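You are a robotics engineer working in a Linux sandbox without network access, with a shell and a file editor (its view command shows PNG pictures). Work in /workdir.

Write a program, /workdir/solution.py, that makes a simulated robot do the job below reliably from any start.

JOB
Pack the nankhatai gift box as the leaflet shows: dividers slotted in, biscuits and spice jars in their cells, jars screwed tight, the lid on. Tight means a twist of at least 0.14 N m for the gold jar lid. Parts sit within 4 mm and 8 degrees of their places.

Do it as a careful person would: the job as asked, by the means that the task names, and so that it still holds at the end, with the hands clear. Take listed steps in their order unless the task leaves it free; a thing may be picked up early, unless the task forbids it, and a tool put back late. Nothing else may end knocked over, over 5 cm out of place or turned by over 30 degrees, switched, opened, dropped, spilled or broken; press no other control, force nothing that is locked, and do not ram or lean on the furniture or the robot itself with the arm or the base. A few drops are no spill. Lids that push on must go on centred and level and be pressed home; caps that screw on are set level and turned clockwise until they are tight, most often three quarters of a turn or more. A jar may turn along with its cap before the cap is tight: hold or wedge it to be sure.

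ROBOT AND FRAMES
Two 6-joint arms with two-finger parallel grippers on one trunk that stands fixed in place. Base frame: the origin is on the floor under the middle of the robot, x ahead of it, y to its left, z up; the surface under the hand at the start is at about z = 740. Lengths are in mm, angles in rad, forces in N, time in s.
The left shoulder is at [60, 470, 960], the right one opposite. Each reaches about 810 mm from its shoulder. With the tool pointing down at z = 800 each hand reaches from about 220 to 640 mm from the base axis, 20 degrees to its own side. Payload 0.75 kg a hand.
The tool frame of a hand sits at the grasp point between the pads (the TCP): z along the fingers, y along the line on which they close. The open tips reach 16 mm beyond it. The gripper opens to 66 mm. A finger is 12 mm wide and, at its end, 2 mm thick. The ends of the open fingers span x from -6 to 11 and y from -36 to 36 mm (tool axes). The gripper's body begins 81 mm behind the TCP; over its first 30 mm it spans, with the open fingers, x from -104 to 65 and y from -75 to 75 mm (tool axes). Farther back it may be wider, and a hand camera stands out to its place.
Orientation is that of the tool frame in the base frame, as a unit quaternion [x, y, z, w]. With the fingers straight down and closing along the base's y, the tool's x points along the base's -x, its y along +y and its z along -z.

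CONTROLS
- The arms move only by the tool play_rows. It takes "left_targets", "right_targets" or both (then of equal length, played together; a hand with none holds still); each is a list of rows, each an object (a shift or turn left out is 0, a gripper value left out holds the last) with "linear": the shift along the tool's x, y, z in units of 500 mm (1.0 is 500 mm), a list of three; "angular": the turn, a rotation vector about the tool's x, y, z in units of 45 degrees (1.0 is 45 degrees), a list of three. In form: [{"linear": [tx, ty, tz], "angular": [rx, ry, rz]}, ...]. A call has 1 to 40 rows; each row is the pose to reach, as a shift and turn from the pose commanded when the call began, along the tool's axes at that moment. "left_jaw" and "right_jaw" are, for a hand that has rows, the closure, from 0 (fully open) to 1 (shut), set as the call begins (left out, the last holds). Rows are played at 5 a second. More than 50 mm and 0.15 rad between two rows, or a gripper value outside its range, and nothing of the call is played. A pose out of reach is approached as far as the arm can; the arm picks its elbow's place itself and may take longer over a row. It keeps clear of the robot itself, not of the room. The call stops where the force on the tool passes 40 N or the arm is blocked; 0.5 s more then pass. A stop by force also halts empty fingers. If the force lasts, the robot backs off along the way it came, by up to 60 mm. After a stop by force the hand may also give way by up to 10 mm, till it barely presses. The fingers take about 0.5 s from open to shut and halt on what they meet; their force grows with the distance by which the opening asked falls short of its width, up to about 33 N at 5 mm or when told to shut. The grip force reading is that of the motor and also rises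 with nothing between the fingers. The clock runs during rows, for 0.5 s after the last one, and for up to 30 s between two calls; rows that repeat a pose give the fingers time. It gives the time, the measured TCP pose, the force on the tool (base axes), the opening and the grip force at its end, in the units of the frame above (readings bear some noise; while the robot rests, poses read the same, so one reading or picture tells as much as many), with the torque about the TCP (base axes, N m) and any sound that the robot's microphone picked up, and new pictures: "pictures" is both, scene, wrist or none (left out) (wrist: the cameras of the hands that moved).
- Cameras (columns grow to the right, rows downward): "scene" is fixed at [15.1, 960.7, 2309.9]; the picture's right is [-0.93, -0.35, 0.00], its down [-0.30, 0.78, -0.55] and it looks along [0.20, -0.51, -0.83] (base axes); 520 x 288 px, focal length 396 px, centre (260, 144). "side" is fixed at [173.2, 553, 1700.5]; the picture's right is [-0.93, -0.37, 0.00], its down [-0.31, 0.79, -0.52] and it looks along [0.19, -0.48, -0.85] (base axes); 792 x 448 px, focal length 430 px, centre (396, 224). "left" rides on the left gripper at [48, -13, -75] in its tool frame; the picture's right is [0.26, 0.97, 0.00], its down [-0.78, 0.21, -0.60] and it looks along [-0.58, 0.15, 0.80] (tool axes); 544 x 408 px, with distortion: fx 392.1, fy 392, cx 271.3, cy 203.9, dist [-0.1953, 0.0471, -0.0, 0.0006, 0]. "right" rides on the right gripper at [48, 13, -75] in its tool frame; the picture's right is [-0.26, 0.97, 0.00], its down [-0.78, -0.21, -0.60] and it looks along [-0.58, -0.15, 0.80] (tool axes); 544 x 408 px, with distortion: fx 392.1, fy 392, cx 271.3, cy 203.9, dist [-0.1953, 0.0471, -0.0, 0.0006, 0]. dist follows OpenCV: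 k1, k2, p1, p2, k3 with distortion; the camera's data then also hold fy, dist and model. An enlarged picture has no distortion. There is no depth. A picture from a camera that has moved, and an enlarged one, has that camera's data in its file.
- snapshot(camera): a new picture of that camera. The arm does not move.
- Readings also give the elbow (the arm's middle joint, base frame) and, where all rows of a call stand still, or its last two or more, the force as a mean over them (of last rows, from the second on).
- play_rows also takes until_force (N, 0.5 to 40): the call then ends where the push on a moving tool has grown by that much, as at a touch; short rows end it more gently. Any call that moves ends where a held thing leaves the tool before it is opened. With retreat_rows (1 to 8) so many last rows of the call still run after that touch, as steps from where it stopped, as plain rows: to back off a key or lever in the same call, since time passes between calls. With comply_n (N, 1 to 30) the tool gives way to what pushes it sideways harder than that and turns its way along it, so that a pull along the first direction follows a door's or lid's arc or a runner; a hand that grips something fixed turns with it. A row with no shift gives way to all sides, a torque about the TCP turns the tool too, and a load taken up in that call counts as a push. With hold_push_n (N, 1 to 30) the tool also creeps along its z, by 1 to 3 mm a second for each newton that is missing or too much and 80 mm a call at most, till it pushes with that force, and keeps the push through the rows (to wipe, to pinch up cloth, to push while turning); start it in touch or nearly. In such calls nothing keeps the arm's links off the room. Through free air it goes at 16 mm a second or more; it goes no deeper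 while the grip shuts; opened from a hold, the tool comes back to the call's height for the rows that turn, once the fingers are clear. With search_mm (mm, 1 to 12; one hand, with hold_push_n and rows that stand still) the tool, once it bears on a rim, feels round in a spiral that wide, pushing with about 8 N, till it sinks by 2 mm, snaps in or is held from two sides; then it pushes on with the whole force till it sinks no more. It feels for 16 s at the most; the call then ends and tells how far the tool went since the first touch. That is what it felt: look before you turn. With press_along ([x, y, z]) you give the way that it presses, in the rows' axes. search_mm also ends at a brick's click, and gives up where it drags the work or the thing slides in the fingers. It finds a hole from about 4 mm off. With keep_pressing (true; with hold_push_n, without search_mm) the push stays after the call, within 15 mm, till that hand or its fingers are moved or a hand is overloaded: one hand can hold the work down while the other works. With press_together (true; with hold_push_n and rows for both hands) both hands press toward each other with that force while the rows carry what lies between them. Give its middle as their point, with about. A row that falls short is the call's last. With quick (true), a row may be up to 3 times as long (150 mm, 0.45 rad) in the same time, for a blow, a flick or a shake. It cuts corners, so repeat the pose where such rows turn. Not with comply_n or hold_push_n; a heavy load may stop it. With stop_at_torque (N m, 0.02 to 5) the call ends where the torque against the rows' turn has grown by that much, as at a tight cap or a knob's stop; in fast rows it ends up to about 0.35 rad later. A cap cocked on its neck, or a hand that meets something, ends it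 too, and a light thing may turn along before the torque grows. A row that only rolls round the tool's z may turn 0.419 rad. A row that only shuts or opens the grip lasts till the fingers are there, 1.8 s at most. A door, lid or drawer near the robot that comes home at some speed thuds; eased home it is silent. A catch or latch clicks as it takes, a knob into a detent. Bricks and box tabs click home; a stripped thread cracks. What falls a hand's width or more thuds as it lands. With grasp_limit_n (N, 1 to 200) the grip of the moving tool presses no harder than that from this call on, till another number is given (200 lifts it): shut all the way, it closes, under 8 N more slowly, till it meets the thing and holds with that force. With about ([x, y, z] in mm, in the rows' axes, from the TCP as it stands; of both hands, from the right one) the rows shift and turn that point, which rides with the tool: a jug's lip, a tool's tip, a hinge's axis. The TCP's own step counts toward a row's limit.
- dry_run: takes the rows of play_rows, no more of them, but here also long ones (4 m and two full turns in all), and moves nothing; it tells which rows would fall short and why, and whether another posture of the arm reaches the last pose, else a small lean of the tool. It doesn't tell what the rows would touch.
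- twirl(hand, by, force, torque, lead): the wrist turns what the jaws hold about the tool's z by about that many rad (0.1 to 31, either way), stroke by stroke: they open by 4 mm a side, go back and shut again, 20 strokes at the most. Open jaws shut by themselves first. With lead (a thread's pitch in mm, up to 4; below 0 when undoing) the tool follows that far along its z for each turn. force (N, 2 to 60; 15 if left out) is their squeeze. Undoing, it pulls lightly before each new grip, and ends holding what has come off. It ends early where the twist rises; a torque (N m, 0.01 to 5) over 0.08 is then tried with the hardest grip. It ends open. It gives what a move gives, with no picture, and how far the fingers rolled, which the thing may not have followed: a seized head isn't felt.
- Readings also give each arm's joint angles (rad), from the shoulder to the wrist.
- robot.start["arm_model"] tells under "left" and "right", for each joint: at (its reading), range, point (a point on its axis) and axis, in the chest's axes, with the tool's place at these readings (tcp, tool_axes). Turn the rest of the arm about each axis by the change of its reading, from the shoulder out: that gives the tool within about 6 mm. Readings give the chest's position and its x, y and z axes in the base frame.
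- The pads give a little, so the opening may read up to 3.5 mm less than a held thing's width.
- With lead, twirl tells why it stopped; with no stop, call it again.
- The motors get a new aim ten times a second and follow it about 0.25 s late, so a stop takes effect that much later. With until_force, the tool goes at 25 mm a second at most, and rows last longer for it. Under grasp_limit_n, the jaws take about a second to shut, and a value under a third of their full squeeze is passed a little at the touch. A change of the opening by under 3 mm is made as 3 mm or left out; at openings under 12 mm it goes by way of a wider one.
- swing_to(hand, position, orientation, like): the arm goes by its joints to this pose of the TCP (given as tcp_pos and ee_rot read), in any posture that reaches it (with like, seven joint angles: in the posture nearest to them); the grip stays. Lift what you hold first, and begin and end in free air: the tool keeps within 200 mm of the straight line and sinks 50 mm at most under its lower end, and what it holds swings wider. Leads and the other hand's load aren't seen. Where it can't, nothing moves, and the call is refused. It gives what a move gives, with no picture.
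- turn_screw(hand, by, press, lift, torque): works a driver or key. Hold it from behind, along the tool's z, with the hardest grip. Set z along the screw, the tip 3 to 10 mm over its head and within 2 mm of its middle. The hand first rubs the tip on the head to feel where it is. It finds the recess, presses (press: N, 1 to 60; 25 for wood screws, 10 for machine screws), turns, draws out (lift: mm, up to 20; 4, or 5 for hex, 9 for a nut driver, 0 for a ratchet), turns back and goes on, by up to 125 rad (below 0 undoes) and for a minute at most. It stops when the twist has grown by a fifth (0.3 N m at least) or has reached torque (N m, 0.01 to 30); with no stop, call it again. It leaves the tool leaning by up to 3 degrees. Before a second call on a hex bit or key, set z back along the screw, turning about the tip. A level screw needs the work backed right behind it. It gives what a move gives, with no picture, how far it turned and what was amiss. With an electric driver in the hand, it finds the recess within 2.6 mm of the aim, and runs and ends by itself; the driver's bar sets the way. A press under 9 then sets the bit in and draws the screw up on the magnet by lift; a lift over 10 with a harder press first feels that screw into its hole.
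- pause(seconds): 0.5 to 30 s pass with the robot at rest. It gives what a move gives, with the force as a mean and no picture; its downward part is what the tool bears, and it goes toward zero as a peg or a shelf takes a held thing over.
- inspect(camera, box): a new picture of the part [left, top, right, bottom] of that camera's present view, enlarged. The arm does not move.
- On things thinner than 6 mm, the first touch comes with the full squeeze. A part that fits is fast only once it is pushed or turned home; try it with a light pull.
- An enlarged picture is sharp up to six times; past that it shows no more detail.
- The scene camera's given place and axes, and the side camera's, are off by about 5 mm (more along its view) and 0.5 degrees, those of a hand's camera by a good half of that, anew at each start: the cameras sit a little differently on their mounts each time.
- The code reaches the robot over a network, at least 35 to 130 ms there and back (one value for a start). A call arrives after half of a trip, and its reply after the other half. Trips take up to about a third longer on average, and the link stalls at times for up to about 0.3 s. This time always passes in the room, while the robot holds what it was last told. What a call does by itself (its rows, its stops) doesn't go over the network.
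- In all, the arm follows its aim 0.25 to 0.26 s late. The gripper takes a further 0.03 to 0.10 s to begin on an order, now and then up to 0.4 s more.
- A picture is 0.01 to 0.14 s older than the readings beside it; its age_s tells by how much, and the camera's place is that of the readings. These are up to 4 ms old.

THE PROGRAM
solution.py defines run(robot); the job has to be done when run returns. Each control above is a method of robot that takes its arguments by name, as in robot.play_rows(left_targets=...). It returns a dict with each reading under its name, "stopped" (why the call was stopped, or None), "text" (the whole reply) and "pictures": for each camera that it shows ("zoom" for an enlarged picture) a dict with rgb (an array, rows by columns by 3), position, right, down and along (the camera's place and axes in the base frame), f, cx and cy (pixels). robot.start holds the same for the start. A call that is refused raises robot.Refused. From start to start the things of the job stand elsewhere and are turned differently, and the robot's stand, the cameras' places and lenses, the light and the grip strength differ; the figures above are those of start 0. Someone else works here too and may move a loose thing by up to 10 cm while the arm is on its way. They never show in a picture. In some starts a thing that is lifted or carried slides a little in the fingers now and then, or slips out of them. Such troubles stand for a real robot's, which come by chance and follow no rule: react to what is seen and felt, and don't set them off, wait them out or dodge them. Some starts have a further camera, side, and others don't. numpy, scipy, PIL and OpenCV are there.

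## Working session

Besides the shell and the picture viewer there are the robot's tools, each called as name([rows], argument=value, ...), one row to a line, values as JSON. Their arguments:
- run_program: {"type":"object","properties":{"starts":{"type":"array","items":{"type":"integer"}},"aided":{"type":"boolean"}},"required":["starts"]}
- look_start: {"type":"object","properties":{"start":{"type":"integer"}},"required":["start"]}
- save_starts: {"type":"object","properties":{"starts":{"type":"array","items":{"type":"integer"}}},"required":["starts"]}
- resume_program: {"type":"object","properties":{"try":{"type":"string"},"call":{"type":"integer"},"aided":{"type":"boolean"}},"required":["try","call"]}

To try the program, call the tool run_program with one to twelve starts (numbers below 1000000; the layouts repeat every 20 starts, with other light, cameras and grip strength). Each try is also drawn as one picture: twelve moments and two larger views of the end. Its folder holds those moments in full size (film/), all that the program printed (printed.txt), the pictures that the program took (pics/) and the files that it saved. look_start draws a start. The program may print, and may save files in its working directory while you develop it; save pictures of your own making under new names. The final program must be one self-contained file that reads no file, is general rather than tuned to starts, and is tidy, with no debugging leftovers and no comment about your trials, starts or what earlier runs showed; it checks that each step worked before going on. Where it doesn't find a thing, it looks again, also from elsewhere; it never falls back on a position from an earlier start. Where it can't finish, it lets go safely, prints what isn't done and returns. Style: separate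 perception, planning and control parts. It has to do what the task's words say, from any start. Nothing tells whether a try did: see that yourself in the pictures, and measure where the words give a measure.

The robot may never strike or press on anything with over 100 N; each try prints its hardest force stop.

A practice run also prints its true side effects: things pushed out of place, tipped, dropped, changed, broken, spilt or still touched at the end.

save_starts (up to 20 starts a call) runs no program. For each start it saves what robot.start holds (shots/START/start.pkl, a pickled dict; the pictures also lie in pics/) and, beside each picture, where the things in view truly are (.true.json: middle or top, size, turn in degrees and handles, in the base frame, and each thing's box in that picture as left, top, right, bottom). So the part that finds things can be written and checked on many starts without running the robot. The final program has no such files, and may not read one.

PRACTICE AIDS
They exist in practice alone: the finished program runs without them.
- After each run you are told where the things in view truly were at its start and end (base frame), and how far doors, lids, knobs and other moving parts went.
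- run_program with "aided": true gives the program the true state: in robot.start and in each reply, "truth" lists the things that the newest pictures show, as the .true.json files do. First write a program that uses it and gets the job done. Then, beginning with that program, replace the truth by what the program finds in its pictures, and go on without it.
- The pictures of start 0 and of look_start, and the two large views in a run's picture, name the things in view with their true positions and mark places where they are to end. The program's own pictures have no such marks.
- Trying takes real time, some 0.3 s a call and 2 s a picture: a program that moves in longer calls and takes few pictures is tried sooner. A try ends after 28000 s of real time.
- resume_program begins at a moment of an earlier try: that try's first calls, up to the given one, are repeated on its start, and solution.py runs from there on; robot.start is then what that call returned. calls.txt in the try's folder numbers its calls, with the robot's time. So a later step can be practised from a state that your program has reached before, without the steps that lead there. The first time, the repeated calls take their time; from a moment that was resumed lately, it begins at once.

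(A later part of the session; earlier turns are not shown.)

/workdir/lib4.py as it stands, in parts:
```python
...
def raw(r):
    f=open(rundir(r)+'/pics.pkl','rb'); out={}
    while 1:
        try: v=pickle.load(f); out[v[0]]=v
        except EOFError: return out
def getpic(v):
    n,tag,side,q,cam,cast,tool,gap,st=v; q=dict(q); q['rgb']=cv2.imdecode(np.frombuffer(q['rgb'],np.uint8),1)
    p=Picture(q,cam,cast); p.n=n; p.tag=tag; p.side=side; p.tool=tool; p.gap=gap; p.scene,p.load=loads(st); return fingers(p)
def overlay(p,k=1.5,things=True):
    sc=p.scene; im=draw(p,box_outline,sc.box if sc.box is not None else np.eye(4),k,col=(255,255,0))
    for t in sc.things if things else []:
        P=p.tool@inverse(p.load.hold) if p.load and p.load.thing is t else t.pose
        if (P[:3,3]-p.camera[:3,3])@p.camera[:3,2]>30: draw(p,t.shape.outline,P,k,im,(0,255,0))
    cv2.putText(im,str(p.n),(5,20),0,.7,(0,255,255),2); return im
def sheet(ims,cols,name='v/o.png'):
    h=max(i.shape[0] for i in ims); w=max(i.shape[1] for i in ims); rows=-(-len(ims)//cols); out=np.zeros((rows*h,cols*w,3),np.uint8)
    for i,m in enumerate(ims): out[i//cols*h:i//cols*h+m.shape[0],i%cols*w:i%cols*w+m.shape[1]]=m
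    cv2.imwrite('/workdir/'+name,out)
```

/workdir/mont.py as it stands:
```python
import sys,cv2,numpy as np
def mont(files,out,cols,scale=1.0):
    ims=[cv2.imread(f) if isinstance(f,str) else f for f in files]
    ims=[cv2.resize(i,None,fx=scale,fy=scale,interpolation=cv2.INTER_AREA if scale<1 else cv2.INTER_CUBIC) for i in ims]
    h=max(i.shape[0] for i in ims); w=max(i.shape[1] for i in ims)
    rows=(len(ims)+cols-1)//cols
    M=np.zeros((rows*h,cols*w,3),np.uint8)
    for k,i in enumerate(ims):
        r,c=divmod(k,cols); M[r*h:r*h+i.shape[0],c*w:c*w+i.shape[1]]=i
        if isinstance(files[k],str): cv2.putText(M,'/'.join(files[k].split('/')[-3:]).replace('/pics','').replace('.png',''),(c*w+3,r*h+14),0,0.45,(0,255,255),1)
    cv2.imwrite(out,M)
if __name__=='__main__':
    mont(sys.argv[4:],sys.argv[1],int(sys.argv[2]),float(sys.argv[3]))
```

```bash
cd /workdir; grep -h "in box" runs/029_*/dev.txt | cut -c5-100 | awk '{print}' | head -50; echo; sed -n '/^SLIDE/,/Trouble/p' runs/029_start45/dev.txt | cut -c1-150; grep -B14 -m1 "!!" runs/029_start42/dev.txt | cut -c1-150
```

```text
p45 in box long divider 68/72 [-0.9 0.2 0.3 0.3 0.2 0.0]  
p49 in box long divider 88/93 [-0.8 0.4 -2.3 -0.4 0.8 0.3]  
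p53 in box short divider 69/71 [3.1 0.8 1.5 -0.1 -8.0 -0.0]  OFF
p54 in box short divider 60/81 [3.3 0.1 2.1 1.1 -10.4 0.5]  OFF
p55 in box short divider 48/69 [2.7 0.1 2.0 1.0 -9.7 0.5]  OFF
p69 in box short divider 61/66 [2.3 -1.0 3.2 0.2 -7.4 0.1]  OFF
p70 in box short divider 57/83 [1.7 0.1 3.8 0.9 -10.3 0.5]  OFF
p71 in box short divider 56/75 [1.8 0.9 3.7 0.3 -11.8 0.3]  OFF
p75 in box short divider 63/68 [2.3 -0.5 2.8 0.2 -6.7 -0.1]  OFF
p76 in box short divider 56/80 [2.1 0.3 3.9 2.8 -10.0 1.2]  OFF
p77 in box short divider 47/70 [2.4 -0.4 3.6 1.9 -11.3 0.9]  OFF
p63 in box long divider 68/71 [2.3 0.2 4.5 -0.0 0.3 -0.1]  OFF
p64 in box long divider 94/95 [-0.2 1.6 3.6 -0.4 2.9 -1.5]  OFF
p65 in box long divider 87/88 [-1.0 1.6 3.2 -0.5 1.4 -0.8]  OFF
p69 in box long divider 67/70 [-0.0 0.2 1.6 0.1 -0.1 0.0]  
p75 in box long divider 80/81 [-0.3 0.3 0.6 0.1 -0.1 0.1]  
p80 in box short divider 72/72 [1.3 0.3 1.3 0.2 -3.5 0.2]  
p84 in box short divider 72/72 [3.8 -3.3 6.0 -0.1 -14.3 -0.1]  OFF
p85 in box short divider 71/71 [7.8 -3.3 6.7 0.1 -28.0 -0.1]  OFF
p86 in box short divider 67/67 [10.0 -3.3 7.1 0.1 -35.0 -0.1]  OFF
p49 in box long divider 65/70 [-4.0 -0.1 0.7 -0.3 0.6 0.1]  OFF
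p50 in box long divider 86/93 [-0.3 0.1 -0.5 0.3 -0.3 0.0]  
p54 in box long divider 65/93 [0.1 -0.1 0.5 0.8 0.3 0.1]  
p58 in box short divider 64/64 [0.9 -1.9 2.2 -0.0 -2.8 -0.1]  
p62 in box short divider 71/72 [4.8 0.2 2.5 0.2 -14.4 -0.2]  OFF
p63 in box short divider 72/72 [9.2 0.2 3.7 0.2 -28.0 -0.1]  OFF
p64 in box short divider 70/70 [10.2 0.1 4.0 0.7 -30.4 0.1]  OFF
p46 in box long divider 75/75 [-0.4 0.3 -0.4 -0.2 -0.2 -0.1]  
p56 in box long divider 85/93 [0.2 -0.1 0.2 -0.4 0.2 0.0]  
p60 in box short divider 66/66 [-1.1 0.1 2.4 -0.6 3.9 0.2]  
p64 in box short divider 70/72 [-4.8 2.8 1.8 0.3 15.0 -0.2]  OFF
p65 in box short divider 71/71 [-9.8 2.8 2.6 0.2 28.5 -0.1]  OFF
p66 in box short divider 71/71 [-13.4 2.8 3.3 0.2 37.4 -0.2]  OFF
p70 in box short divider 70/72 [-5.4 1.5 1.5 0.6 14.9 -0.3]  OFF
p71 in box short divider 72/72 [-10.5 1.5 2.4 0.4 28.9 -0.3]  OFF
p72 in box short divider 71/71 [-14.0 1.6 3.0 0.5 36.9 -0.4]  OFF
p76 in box short divider 71/72 [-5.5 -0.2 1.5 0.0 15.3 -0.2]  OFF
p77 in box short divider 72/72 [-10.6 -0.2 2.4 -0.1 28.9 -0.2]  OFF
p78 in box short divider 71/71 [-13.2 -0.2 2.8 -0.3 35.3 -0.1]  OFF
p45 in box long divider 82/91 [0.2 0.1 -0.1 -0.1 0.7 0.2]  
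p51 in box long divider 87/93 [0.0 -0.4 0.2 -0.0 -0.4 -0.1]  
p55 in box short divider 62/63 [0.4 -0.6 0.3 -0.0 -1.7 -0.0]  
p59 in box short divider 61/72 [3.9 0.3 0.8 -0.2 -11.2 -0.0]  OFF
p60 in box short divider 54/72 [5.0 0.3 0.9 0.1 -13.9 -0.0]  OFF
p61 in box short divider 66/68 [11.3 0.3 2.2 0.3 -30.8 0.1]  OFF
p65 in box short divider 67/72 [3.0 -1.0 1.7 -0.7 -8.4 -0.1]  OFF
p66 in box short divider 61/76 [3.3 -0.5 1.6 -1.0 -9.8 -0.6]  OFF
p67 in box short divider 56/70 [3.4 -0.5 1.5 -1.1 -10.7 -0.5]  OFF
p71 in box short divider 66/72 [3.1 0.1 1.8 -0.0 -8.5 -0.1]  OFF
p72 in box short divider 64/75 [3.5 -0.5 1.7 -0.1 -10.4 -0.2]  OFF

SLIDE left [497.5  74.5] -164 -> [420.  80.] -160 9
  p47 box 294/320 [0.1 -0.4 0.2 0.2 0.1 0.0] 
     move c120 [0.4 0.7 1.6 -0.1 -0.0 0.1] e1.02 tilt 0 gap 19.9
     shut c121 7.6 [-0.3 -0.1 -0.2 0.3 -0.1 -0.2]
     move c125 [-1.4 1.3 -3.7 0.7 0.3 0.1] e1.30 tilt 1 gap 17.6
  p48 box 315/384 [0.4 -0.3 -0.0 0.2 0.0 -0.5] 
  locate left long divider [532.9 346.5 747.7]
  p49 resting 105/111 [-1.9 -0.8 0.8 0.0 0.0 -0.0] z 748.5
  p50 refit long divider 43/49 [-0.7 0.0 0.4 -0.0 0.1 0.0] 
     move c132 [0.1 1.0 -0.6 0.1 0.3 0.1] e1.47 tilt 0 gap 20.0
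     move c133 [2.1 0.6 1.7 -0.0 -0.3 -0.0] e1.47 tilt 0 gap 20.0
     shut c134 1.3 [-0.5 -0.2 -0.3 0.0 0.2 0.0]
   !! 135 stopped in row 5 (left hand): the held thing left the tool; the commanded pose is now the measured one ['stopped in row 5 (left hand): the h
*** Trouble: the left arm stopped: stopped in row 5 (left hand): the held thing left the tool; the commanded pose is now the measured one.
  p84 box 460/635 [3.5 -3.5 -0.6 0.0 0.0 -0.2] 
    p84 in box short divider 72/72 [3.8 -3.3 6.0 -0.1 -14.3 -0.1]  OFF
  p85 box 399/506 [-0.4 0.2 0.0 0.1 0.2 -0.1] 
    p85 in box short divider 71/71 [7.8 -3.3 6.7 0.1 -28.0 -0.1]  OFF
  p86 box 416/532 [0.1 -0.1 0.1 0.1 0.1 0.1] 
    p86 in box short divider 67/67 [10.0 -3.3 7.1 0.1 -35.0 -0.1]  OFF
*** The short divider isn't in its place.
STEP 2 short divider in its place call 252 t 420 real 541
  locate left short divider [438.5  63.8 753.4]
  p87 resting 85/91 [-4.2 3.6 0.7 0.0 -0.0 0.0] z 751.6
  p88 refit short divider 28/42 [1.5 -0.0 0.3 0.0 0.1 0.1] 
     move c257 [-1.2 -0.4 -0.4 0.0 0.3 -0.1] e1.08 tilt 0 gap 13.9
     move c258 [0.2 -0.4 0.5 0.1 0.0 -0.2] e1.08 tilt 0 gap 13.9
     shut c259 1.3 [0.8 -0.4 -0.2 -0.2 -0.2 0.2]
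   !! 260 stopped in row 5 (left hand): the held thing left the tool; the commanded pose is now the measured one ['stopped in row 5 (left hand): the h
```

```bash
cd /workdir; for s in 40 43 49; do echo == $s; grep -E "held|lower|resting|refit|STEP|shut" runs/029_start$s/dev.txt | awk '/STEP/{s=1} s' | cut -c1-120 | head -44; done
```

```text
== 40
STEP 1 long divider in its place call 86 t 133 real 202
  p42 resting 103/109 [0.6 0.2 0.6 0.1 0.0 0.0] z 748.1
  p43 refit long divider 43/44 [-0.3 -0.0 0.5 0.1 0.1 -0.0] 
     shut c94 1.8 [0.3 0.6 -0.3 0.2 -0.1 0.2]
  p44 held 15/22 [0.0 0.1 -0.0 -0.0 0.0 0.0] 15/22 [-0.0 0.1 -0.1 -0.0 0.0 0.0] 
  lower True [-0.9 0.9 -0.6 0.2 0.2 -0.1]
STEP 0 long divider in its place call 108 t 191 real 273
  p46 resting 78/111 [-2.6 0.1 -1.6 -0.0 -0.0 0.0] z 745.5
  p47 refit long divider 36/55 [-0.2 -0.0 0.1 0.1 -2.3 0.2] 
     shut c115 1.8 [0.4 0.7 -1.1 -0.0 -0.3 -0.0]
  p48 held 15/22 [-0.0 0.4 -0.2 0.1 0.0 0.2] 15/23 [-0.2 0.2 -2.2 0.1 0.7 -0.0] 
  lower True [-1.2 1.8 -3.1 0.2 0.3 -0.4]
STEP 3 short divider in its place call 129 t 228 real 319
  p50 resting 81/108 [-5.4 0.6 -1.7 -0.0 -0.0 0.3] z 745.8
  p51 refit short divider 33/48 [0.2 0.0 -0.3 0.0 -3.7 -0.2] 
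     shut c136 1.8 [0.2 0.2 -0.1 0.0 0.0 0.0]
  p52 held 17/20 [-0.0 0.5 -0.1 0.1 0.0 0.2] 18/21 [-0.0 0.2 -2.8 0.1 1.1 -0.1] 
  lower True [-1.0 0.9 -2.0 0.3 0.3 -0.1]
STEP 3 short divider in its place call 154 t 271 real 371
  p56 resting 63/90 [3.3 2.2 0.5 -0.0 0.0 -0.6] z 748.6
  p57 refit short divider 29/32 [0.3 -1.4 0.1 0.2 0.1 0.1] 
     shut c161 1.6 [0.3 -0.2 -0.6 -0.1 0.1 0.1]
  p58 held 17/21 [-0.0 -0.1 0.0 -0.0 -0.0 -0.0] 17/21 [0.0 -0.1 0.5 -0.0 0.3 -0.0] 
  lower False [3.3 -1.8 13.1 -0.5 -0.7 -0.0]
  p59 held 14/22 [-0.0 0.3 -0.1 0.0 0.0 0.2] 17/21 [-0.1 0.0 -0.7 -0.0 4.1 0.2] 
  p60 held 19/21 [0.0 -0.0 0.0 -0.0 0.0 0.0] 19/21 [-0.0 -0.1 -0.1 -0.1 0.5 -0.0] 
  lower False [3.9 -3.3 14.8 -1.2 -0.6 0.0]
  p61 held 12/21 [-0.0 0.3 -0.1 0.1 0.0 0.2] 14/21 [-0.1 0.1 -0.5 -0.1 2.3 0.2] 
  lower False [2.8 -3.4 15.0 -0.5 -0.7 -0.2]
  p62 held 14/21 [-0.0 -0.1 -0.0 0.0 0.0 0.2] 13/21 [0.0 -0.2 -0.1 -0.0 2.1 0.1] 
  lower False [5.3 -3.7 14.7 -0.7 -1.1 -0.2]
  p63 held 12/21 [-0.0 0.0 -0.0 0.0 0.0 0.1] 13/21 [-0.0 -0.0 -0.2 -0.1 1.2 0.1] 
  p64 held 13/21 [-0.0 -0.0 -0.0 0.0 0.0 0.1] 13/21 [0.0 -0.1 -0.3 -0.1 1.0 0.0] 
  lower False [2.8 -2.9 14.5 -0.5 -0.7 -0.1]
STEP 3 short divider in its place call 222 t 364 real 513
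  p66 resting 64/86 [-4.7 3.0 -0.7 -0.0 -0.0 0.6] z 749.5
  p67 refit short divider 20/32 [0.4 -1.6 -0.2 1.5 0.3 -0.1] 
     shut c229 1.8 [-1.2 -0.1 -1.4 0.1 0.1 -0.0]
  p68 held 16/19 [-0.0 -0.2 0.1 -0.0 -0.0 -0.1] 16/20 [-0.0 -0.1 1.1 -0.1 -0.1 0.0] 
  lower True [-0.7 -0.0 2.7 -0.0 -0.2 0.2]
STEP 3 short divider in its place call 246 t 402 real 563
  p72 resting 59/78 [-2.0 0.9 -0.6 -0.0 -0.0 -0.1] z 749.2
  p73 refit short divider 17/27 [0.3 -1.2 -0.2 1.6 0.4 -0.0] 
     shut c253 1.6 [-0.0 0.2 -2.0 0.0 -0.1 -0.1]
== 43
STEP 1 long divider in its place call 86 t 128 real 186
     shut c91 7.7 [-0.3 -0.7 -1.5 -0.2 0.1 -0.2]
  p44 resting 107/111 [-0.2 0.3 0.3 0.0 -0.0 -0.4] z 747.7
  p45 refit long divider 109/111 [-0.0 0.0 1.5 -0.2 0.3 0.0] 
     shut c105 1.5 [-0.8 0.0 -0.9 -0.0 0.2 0.3]
  p46 held 16/21 [-0.0 0.3 0.0 -0.0 0.0 0.1] 16/21 [-0.0 0.3 0.5 -0.2 0.1 0.1] 
  lower False [2.6 -3.5 9.8 -0.9 -0.9 0.0]
  p47 held 16/21 [-0.0 -0.1 0.1 -0.1 -0.0 -0.1] 18/22 [-0.0 0.1 0.8 -0.1 -2.8 -0.1] 
  lower False [1.2 -1.9 9.7 -0.6 -0.5 0.1]
  p48 held 18/21 [0.0 0.1 0.0 -0.1 -0.0 -0.1] 19/22 [0.0 0.2 0.4 -0.2 -2.3 -0.1] 
  lower True [-0.5 3.5 -0.0 0.5 0.1 -0.1]
STEP 0 long divider in its place call 142 t 236 real 302
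  p51 resting 106/111 [-1.5 0.6 0.0 -0.0 0.0 -0.1] z 747.8
  p52 refit long divider 114/116 [-0.5 0.0 1.5 -0.1 0.4 0.0] 
     shut c149 1.4 [-0.4 -0.2 -0.7 -0.0 0.2 0.0]
  p53 held 18/20 [-0.0 0.2 0.0 -0.0 -0.0 0.1] 18/20 [-0.0 0.3 0.4 -0.1 -0.4 0.2] 
  lower True [-0.4 -0.3 0.5 -0.2 -0.1 0.2]
STEP 3 short divider in its place call 163 t 270 real 340
  p55 resting 98/102 [-2.5 1.1 0.2 0.0 0.0 0.0] z 748.5
  p56 refit short divider 96/99 [0.3 0.0 1.4 -0.2 0.2 0.1] 
     shut c170 1.4 [-1.0 -0.2 -1.1 -0.1 0.2 0.1]
  p57 held 17/22 [-0.0 0.1 -0.0 -0.0 0.0 0.0] 17/22 [-0.0 0.1 -0.5 -0.1 0.6 0.0] 
  lower True [-1.8 1.5 1.3 0.5 0.1 -0.0]
STEP 2 short divider in its place call 182 t 303 real 380
  p59 resting 98/102 [-1.0 1.2 -0.3 0.0 0.0 0.2] z 748.4
  p60 refit short divider 109/112 [-0.0 -0.0 1.4 0.1 0.3 -0.2] 
     shut c189 1.5 [0.1 -1.7 -0.2 -0.4 -0.1 0.0]
  p61 held 21/26 [-0.0 0.1 -0.0 -0.0 0.0 0.1] 21/27 [-0.0 0.0 -0.2 -0.1 0.5 0.1] 
  lower True [0.4 -0.9 1.7 -0.6 -0.3 -0.1]
STEP 2 short divider in its place call 208 t 346 real 437
  p65 resting 64/81 [0.1 5.1 0.8 0.0 -0.0 -0.3] z 749.2
  p66 refit short divider 37/45 [0.0 0.1 -0.3 3.8 -0.0 0.2] 
     shut c215 1.5 [-0.3 0.1 -0.8 -0.0 0.1 0.1]
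  p67 held 17/20 [-0.0 -0.0 -0.1 0.1 0.0 0.2] 17/21 [-0.1 -0.3 -0.9 0.4 1.9 -0.0] 
STEP 2 short divider in its place call 240 t 398 real 521
  p75 resting 41/82 [-1.0 -5.2 0.7 -0.1 0.0 0.1] z 753.0
  p76 resting 48/81 [-4.3 -3.0 0.4 -0.0 0.0 0.2] z 752.7
  p77 refit short divider 24/25 [0.1 3.4 -0.2 -2.1 0.0 -0.2] 
     shut c250 1.4 [-0.2 0.1 -0.1 0.0 0.0 0.3]
  p78 held 2/19 [-0.0 0.4 0.1 0.0 -0.0 0.1] 6/20 [-0.3 -1.3 -5.1 -0.0 2.1 -0.2] BAD
  lower False [0.7 0.4 5.5 0.5 -0.2 0.2]
  p79 held 2/19 [-0.0 0.4 0.1 0.0 -0.0 0.1] 5/20 [-0.3 -1.3 -5.3 -0.0 2.1 -0.2] BAD
  p80 held 2/19 [-0.0 0.4 0.1 0.0 -0.0 0.1] 2/18 [-0.0 0.2 0.9 0.0 -1.2 0.1] BAD
  lower False [1.3 2.8 16.6 0.6 -0.3 -0.0]
== 49
STEP 1 long divider in its place call 86 t 131 real 187
  p42 resting 106/111 [-0.7 0.3 -0.7 0.0 0.0 -0.1] z 747.2
  p43 refit long divider 29/29 [-1.2 -0.0 0.4 0.1 0.4 -0.0] 
     shut c94 1.6 [0.3 0.0 -0.1 0.1 -0.1 0.0]
  p44 held 22/22 [-0.0 -0.1 -0.1 0.1 0.0 0.1] 23/23 [-0.0 -0.4 -0.3 0.3 1.9 -0.1] 
  lower False [0.3 -1.8 18.3 -0.5 -0.3 -0.5]
  p45 held 22/22 [-0.0 -0.1 -0.1 0.1 0.0 0.1] 23/23 [-0.0 -0.3 -0.4 0.3 1.5 -0.1] 
  lower True [-0.8 -0.4 -0.7 -0.2 0.1 -0.2]
STEP 0 long divider in its place call 115 t 196 real 258
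     shut c120 7.7 [-1.0 0.6 -2.4 0.1 0.1 -0.2]
  p49 resting 106/111 [-3.4 0.2 1.3 0.0 0.0 0.1] z 747.6
  p50 refit long divider 66/67 [-1.3 -0.0 0.9 -0.1 0.3 -0.0] 
     shut c133 1.4 [-0.4 0.1 -0.4 -0.1 0.1 -0.3]
  p51 held 20/23 [-0.0 -0.3 0.1 -0.1 -0.0 -0.1] 20/22 [-0.0 -0.2 0.7 -0.0 -1.0 -0.1] 
  lower False [0.9 -1.7 18.6 -0.4 -0.3 -0.0]
  p52 held 20/23 [0.0 0.0 0.0 -0.0 -0.0 -0.1] 19/22 [0.0 0.0 0.0 -0.1 -0.8 -0.0] 
  lower True [-0.5 0.8 -0.4 0.1 0.1 -0.1]
STEP 3 short divider in its place call 153 t 259 real 329
  p54 resting 98/102 [-4.9 0.2 1.5 0.0 0.0 0.1] z 748.2
  p55 refit short divider 49/49 [-0.2 -0.0 0.6 -0.0 0.1 -0.1] 
     shut c160 1.7 [-0.6 1.0 -0.7 0.2 0.1 -0.1]
  p56 held 20/20 [-0.0 -0.4 0.1 -0.1 -0.0 -0.1] 21/21 [-0.0 -0.3 0.4 -0.1 -0.3 -0.1] 
  lower True [-0.3 -0.5 0.9 -0.1 0.0 0.0]
STEP 2 short divider in its place call 174 t 296 real 371
  p58 resting 104/108 [-7.8 1.2 0.7 0.0 -0.0 0.2] z 748.3
  p59 refit short divider 68/68 [-0.4 -0.0 0.8 -0.1 0.1 0.1] 
     shut c181 1.4 [0.1 0.1 -0.3 0.0 -0.2 0.0]
  p60 held 20/22 [-0.0 -0.4 0.1 -0.1 -0.0 -0.1] 19/22 [-0.0 -0.3 0.5 -0.1 -0.2 -0.1] 
  lower False [1.0 -1.6 18.3 -0.5 -0.3 -0.1]
  p61 held 20/22 [0.0 -0.0 0.0 -0.0 -0.0 -0.1] 20/22 [0.0 0.0 -0.2 -0.1 -0.3 -0.1] 
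  lower True [0.4 -0.2 0.6 -0.0 0.0 0.1]
STEP 2 short divider in its place call 205 t 342 real 432
  p65 resting 71/78 [0.2 4.9 0.8 0.0 -0.0 0.0] z 748.6
  p66 refit short divider 27/35 [-0.3 -2.0 0.1 0.4 -0.0 -0.0] 
     shut c212 1.4 [0.3 -0.4 -0.0 -0.1 -0.1 -0.5]
  p67 held 18/20 [-0.0 -0.5 0.1 -0.1 -0.0 -0.2] 20/21 [-0.0 -0.4 0.8 -0.1 -0.5 -0.1] 
  lower True [1.0 -1.4 1.4 -0.1 -0.2 0.1]
STEP 2 short divider in its place call 228 t 379 real 479
  p71 resting 73/81 [0.8 5.0 0.5 0.0 -0.0 -0.1] z 750.8
  p72 refit short divider 20/32 [-0.5 -3.5 -0.3 1.2 -0.2 0.1] 
     shut c235 1.4 [0.2 -0.1 -0.1 -0.0 0.0 -0.0]
  p73 held 18/20 [-0.0 -0.7 0.2 -0.1 -0.0 -0.2] 20/21 [-0.1 -0.4 2.3 -0.1 -1.2 -0.1] 
  lower False [0.3 0.1 3.0 -0.1 -0.2 0.0]
  p74 held 19/21 [0.0 0.0 0.1 -0.1 -0.0 -0.0] 21/22 [0.0 0.2 1.2 -0.2 -0.3 0.1] 
```

```bash
cd /workdir; grep -A12 -m1 "!!" runs/029_start45/dev.txt | cut -c1-150 | tail -11;  grep -A16 -m1 "!!" runs/029_start42/dev.txt | cut -c1-150 | tail -14; cat > t42.py <<'E'
from lib4 import *
ims=[]
for r,n in (('029_start45',64),('029_start45',65),('029_start40',53),('029_start40',46),('029_start42',63),('029_start42',91)):
    p=getpic(raw(r)[n]); ims.append(overlay(p,1.2))
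sheet(ims,3)
E
python3 t42.py
```

```text
  p51 box 309/384 [-0.0 0.3 -0.3 0.2 0.0 -0.0] 
  p52 stock [('long d', 532, 344, 746, 0)] missing []
STEP 0 long divider in its place call 144 t 244 real 337
  locate left long divider [532.  343.9 746.1]
  p53 resting 106/111 [-0.4 2.7 2.5 0.0 0.0 -0.1] z 748.6
  p54 refit long divider 42/51 [-0.4 0.0 0.3 -0.0 0.2 0.1] 
     move c149 [-0.2 0.3 0.4 -0.2 -0.1 -0.0] e1.47 tilt 0 gap 20.4
     move c150 [2.0 -0.3 0.2 -0.1 0.1 0.0] e1.46 tilt 0 gap 20.4
     shut c151 1.6 [0.6 -0.3 -0.4 0.0 -0.0 0.0]
     move c152 [-0.5 0.6 -3.2 0.2 0.4 0.2] e1.45 tilt 0 gap 1.6
  p55 held 16/21 [-0.0 -0.3 0.0 -0.0 -0.0 -0.0] 16/21 [-0.0 -0.2 0.4 0.0 0.3 -0.0] 
  p90 stock [('short ', 654, -74, 745, 0)] missing ['rose biscuit', 'cardamom biscuit']
  p91 stock [] missing ['rose biscuit', 'cardamom biscuit']
  p92 stock [] missing ['rose biscuit', 'cardamom biscuit']
STEP 2 short divider in its place call 273 t 456 real 583
  locate right short divider [654.2 -74.2 745.4]
  p93 resting 33/102 [2.1 4.8 -0.0 0.0 0.0 -0.2] z 745.4
  p94 resting 22/102 [4.4 -0.2 -0.1 -0.0 0.0 -0.1] z 745.4
*** Trouble: the short divider is no longer where it was.
  p95 box 395/532 [-0.4 0.5 -0.0 0.0 0.1 -0.2] 
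  p96 stock [] missing ['short divider', 'rose biscuit', 'cardamom biscuit']
  p97 stock [] missing ['short divider', 'rose biscuit', 'cardamom biscuit']
  p98 stock [('short ', 744, -156, 746, 0)] missing ['rose biscuit', 'cardamom biscuit']
*** Not done: short divider in its place; saffron jar in its place; pistachio jar in its place; clove jar in its place; lid on the saffron jar; lid on
END calls 293 pics 98 t 500 real 627
```

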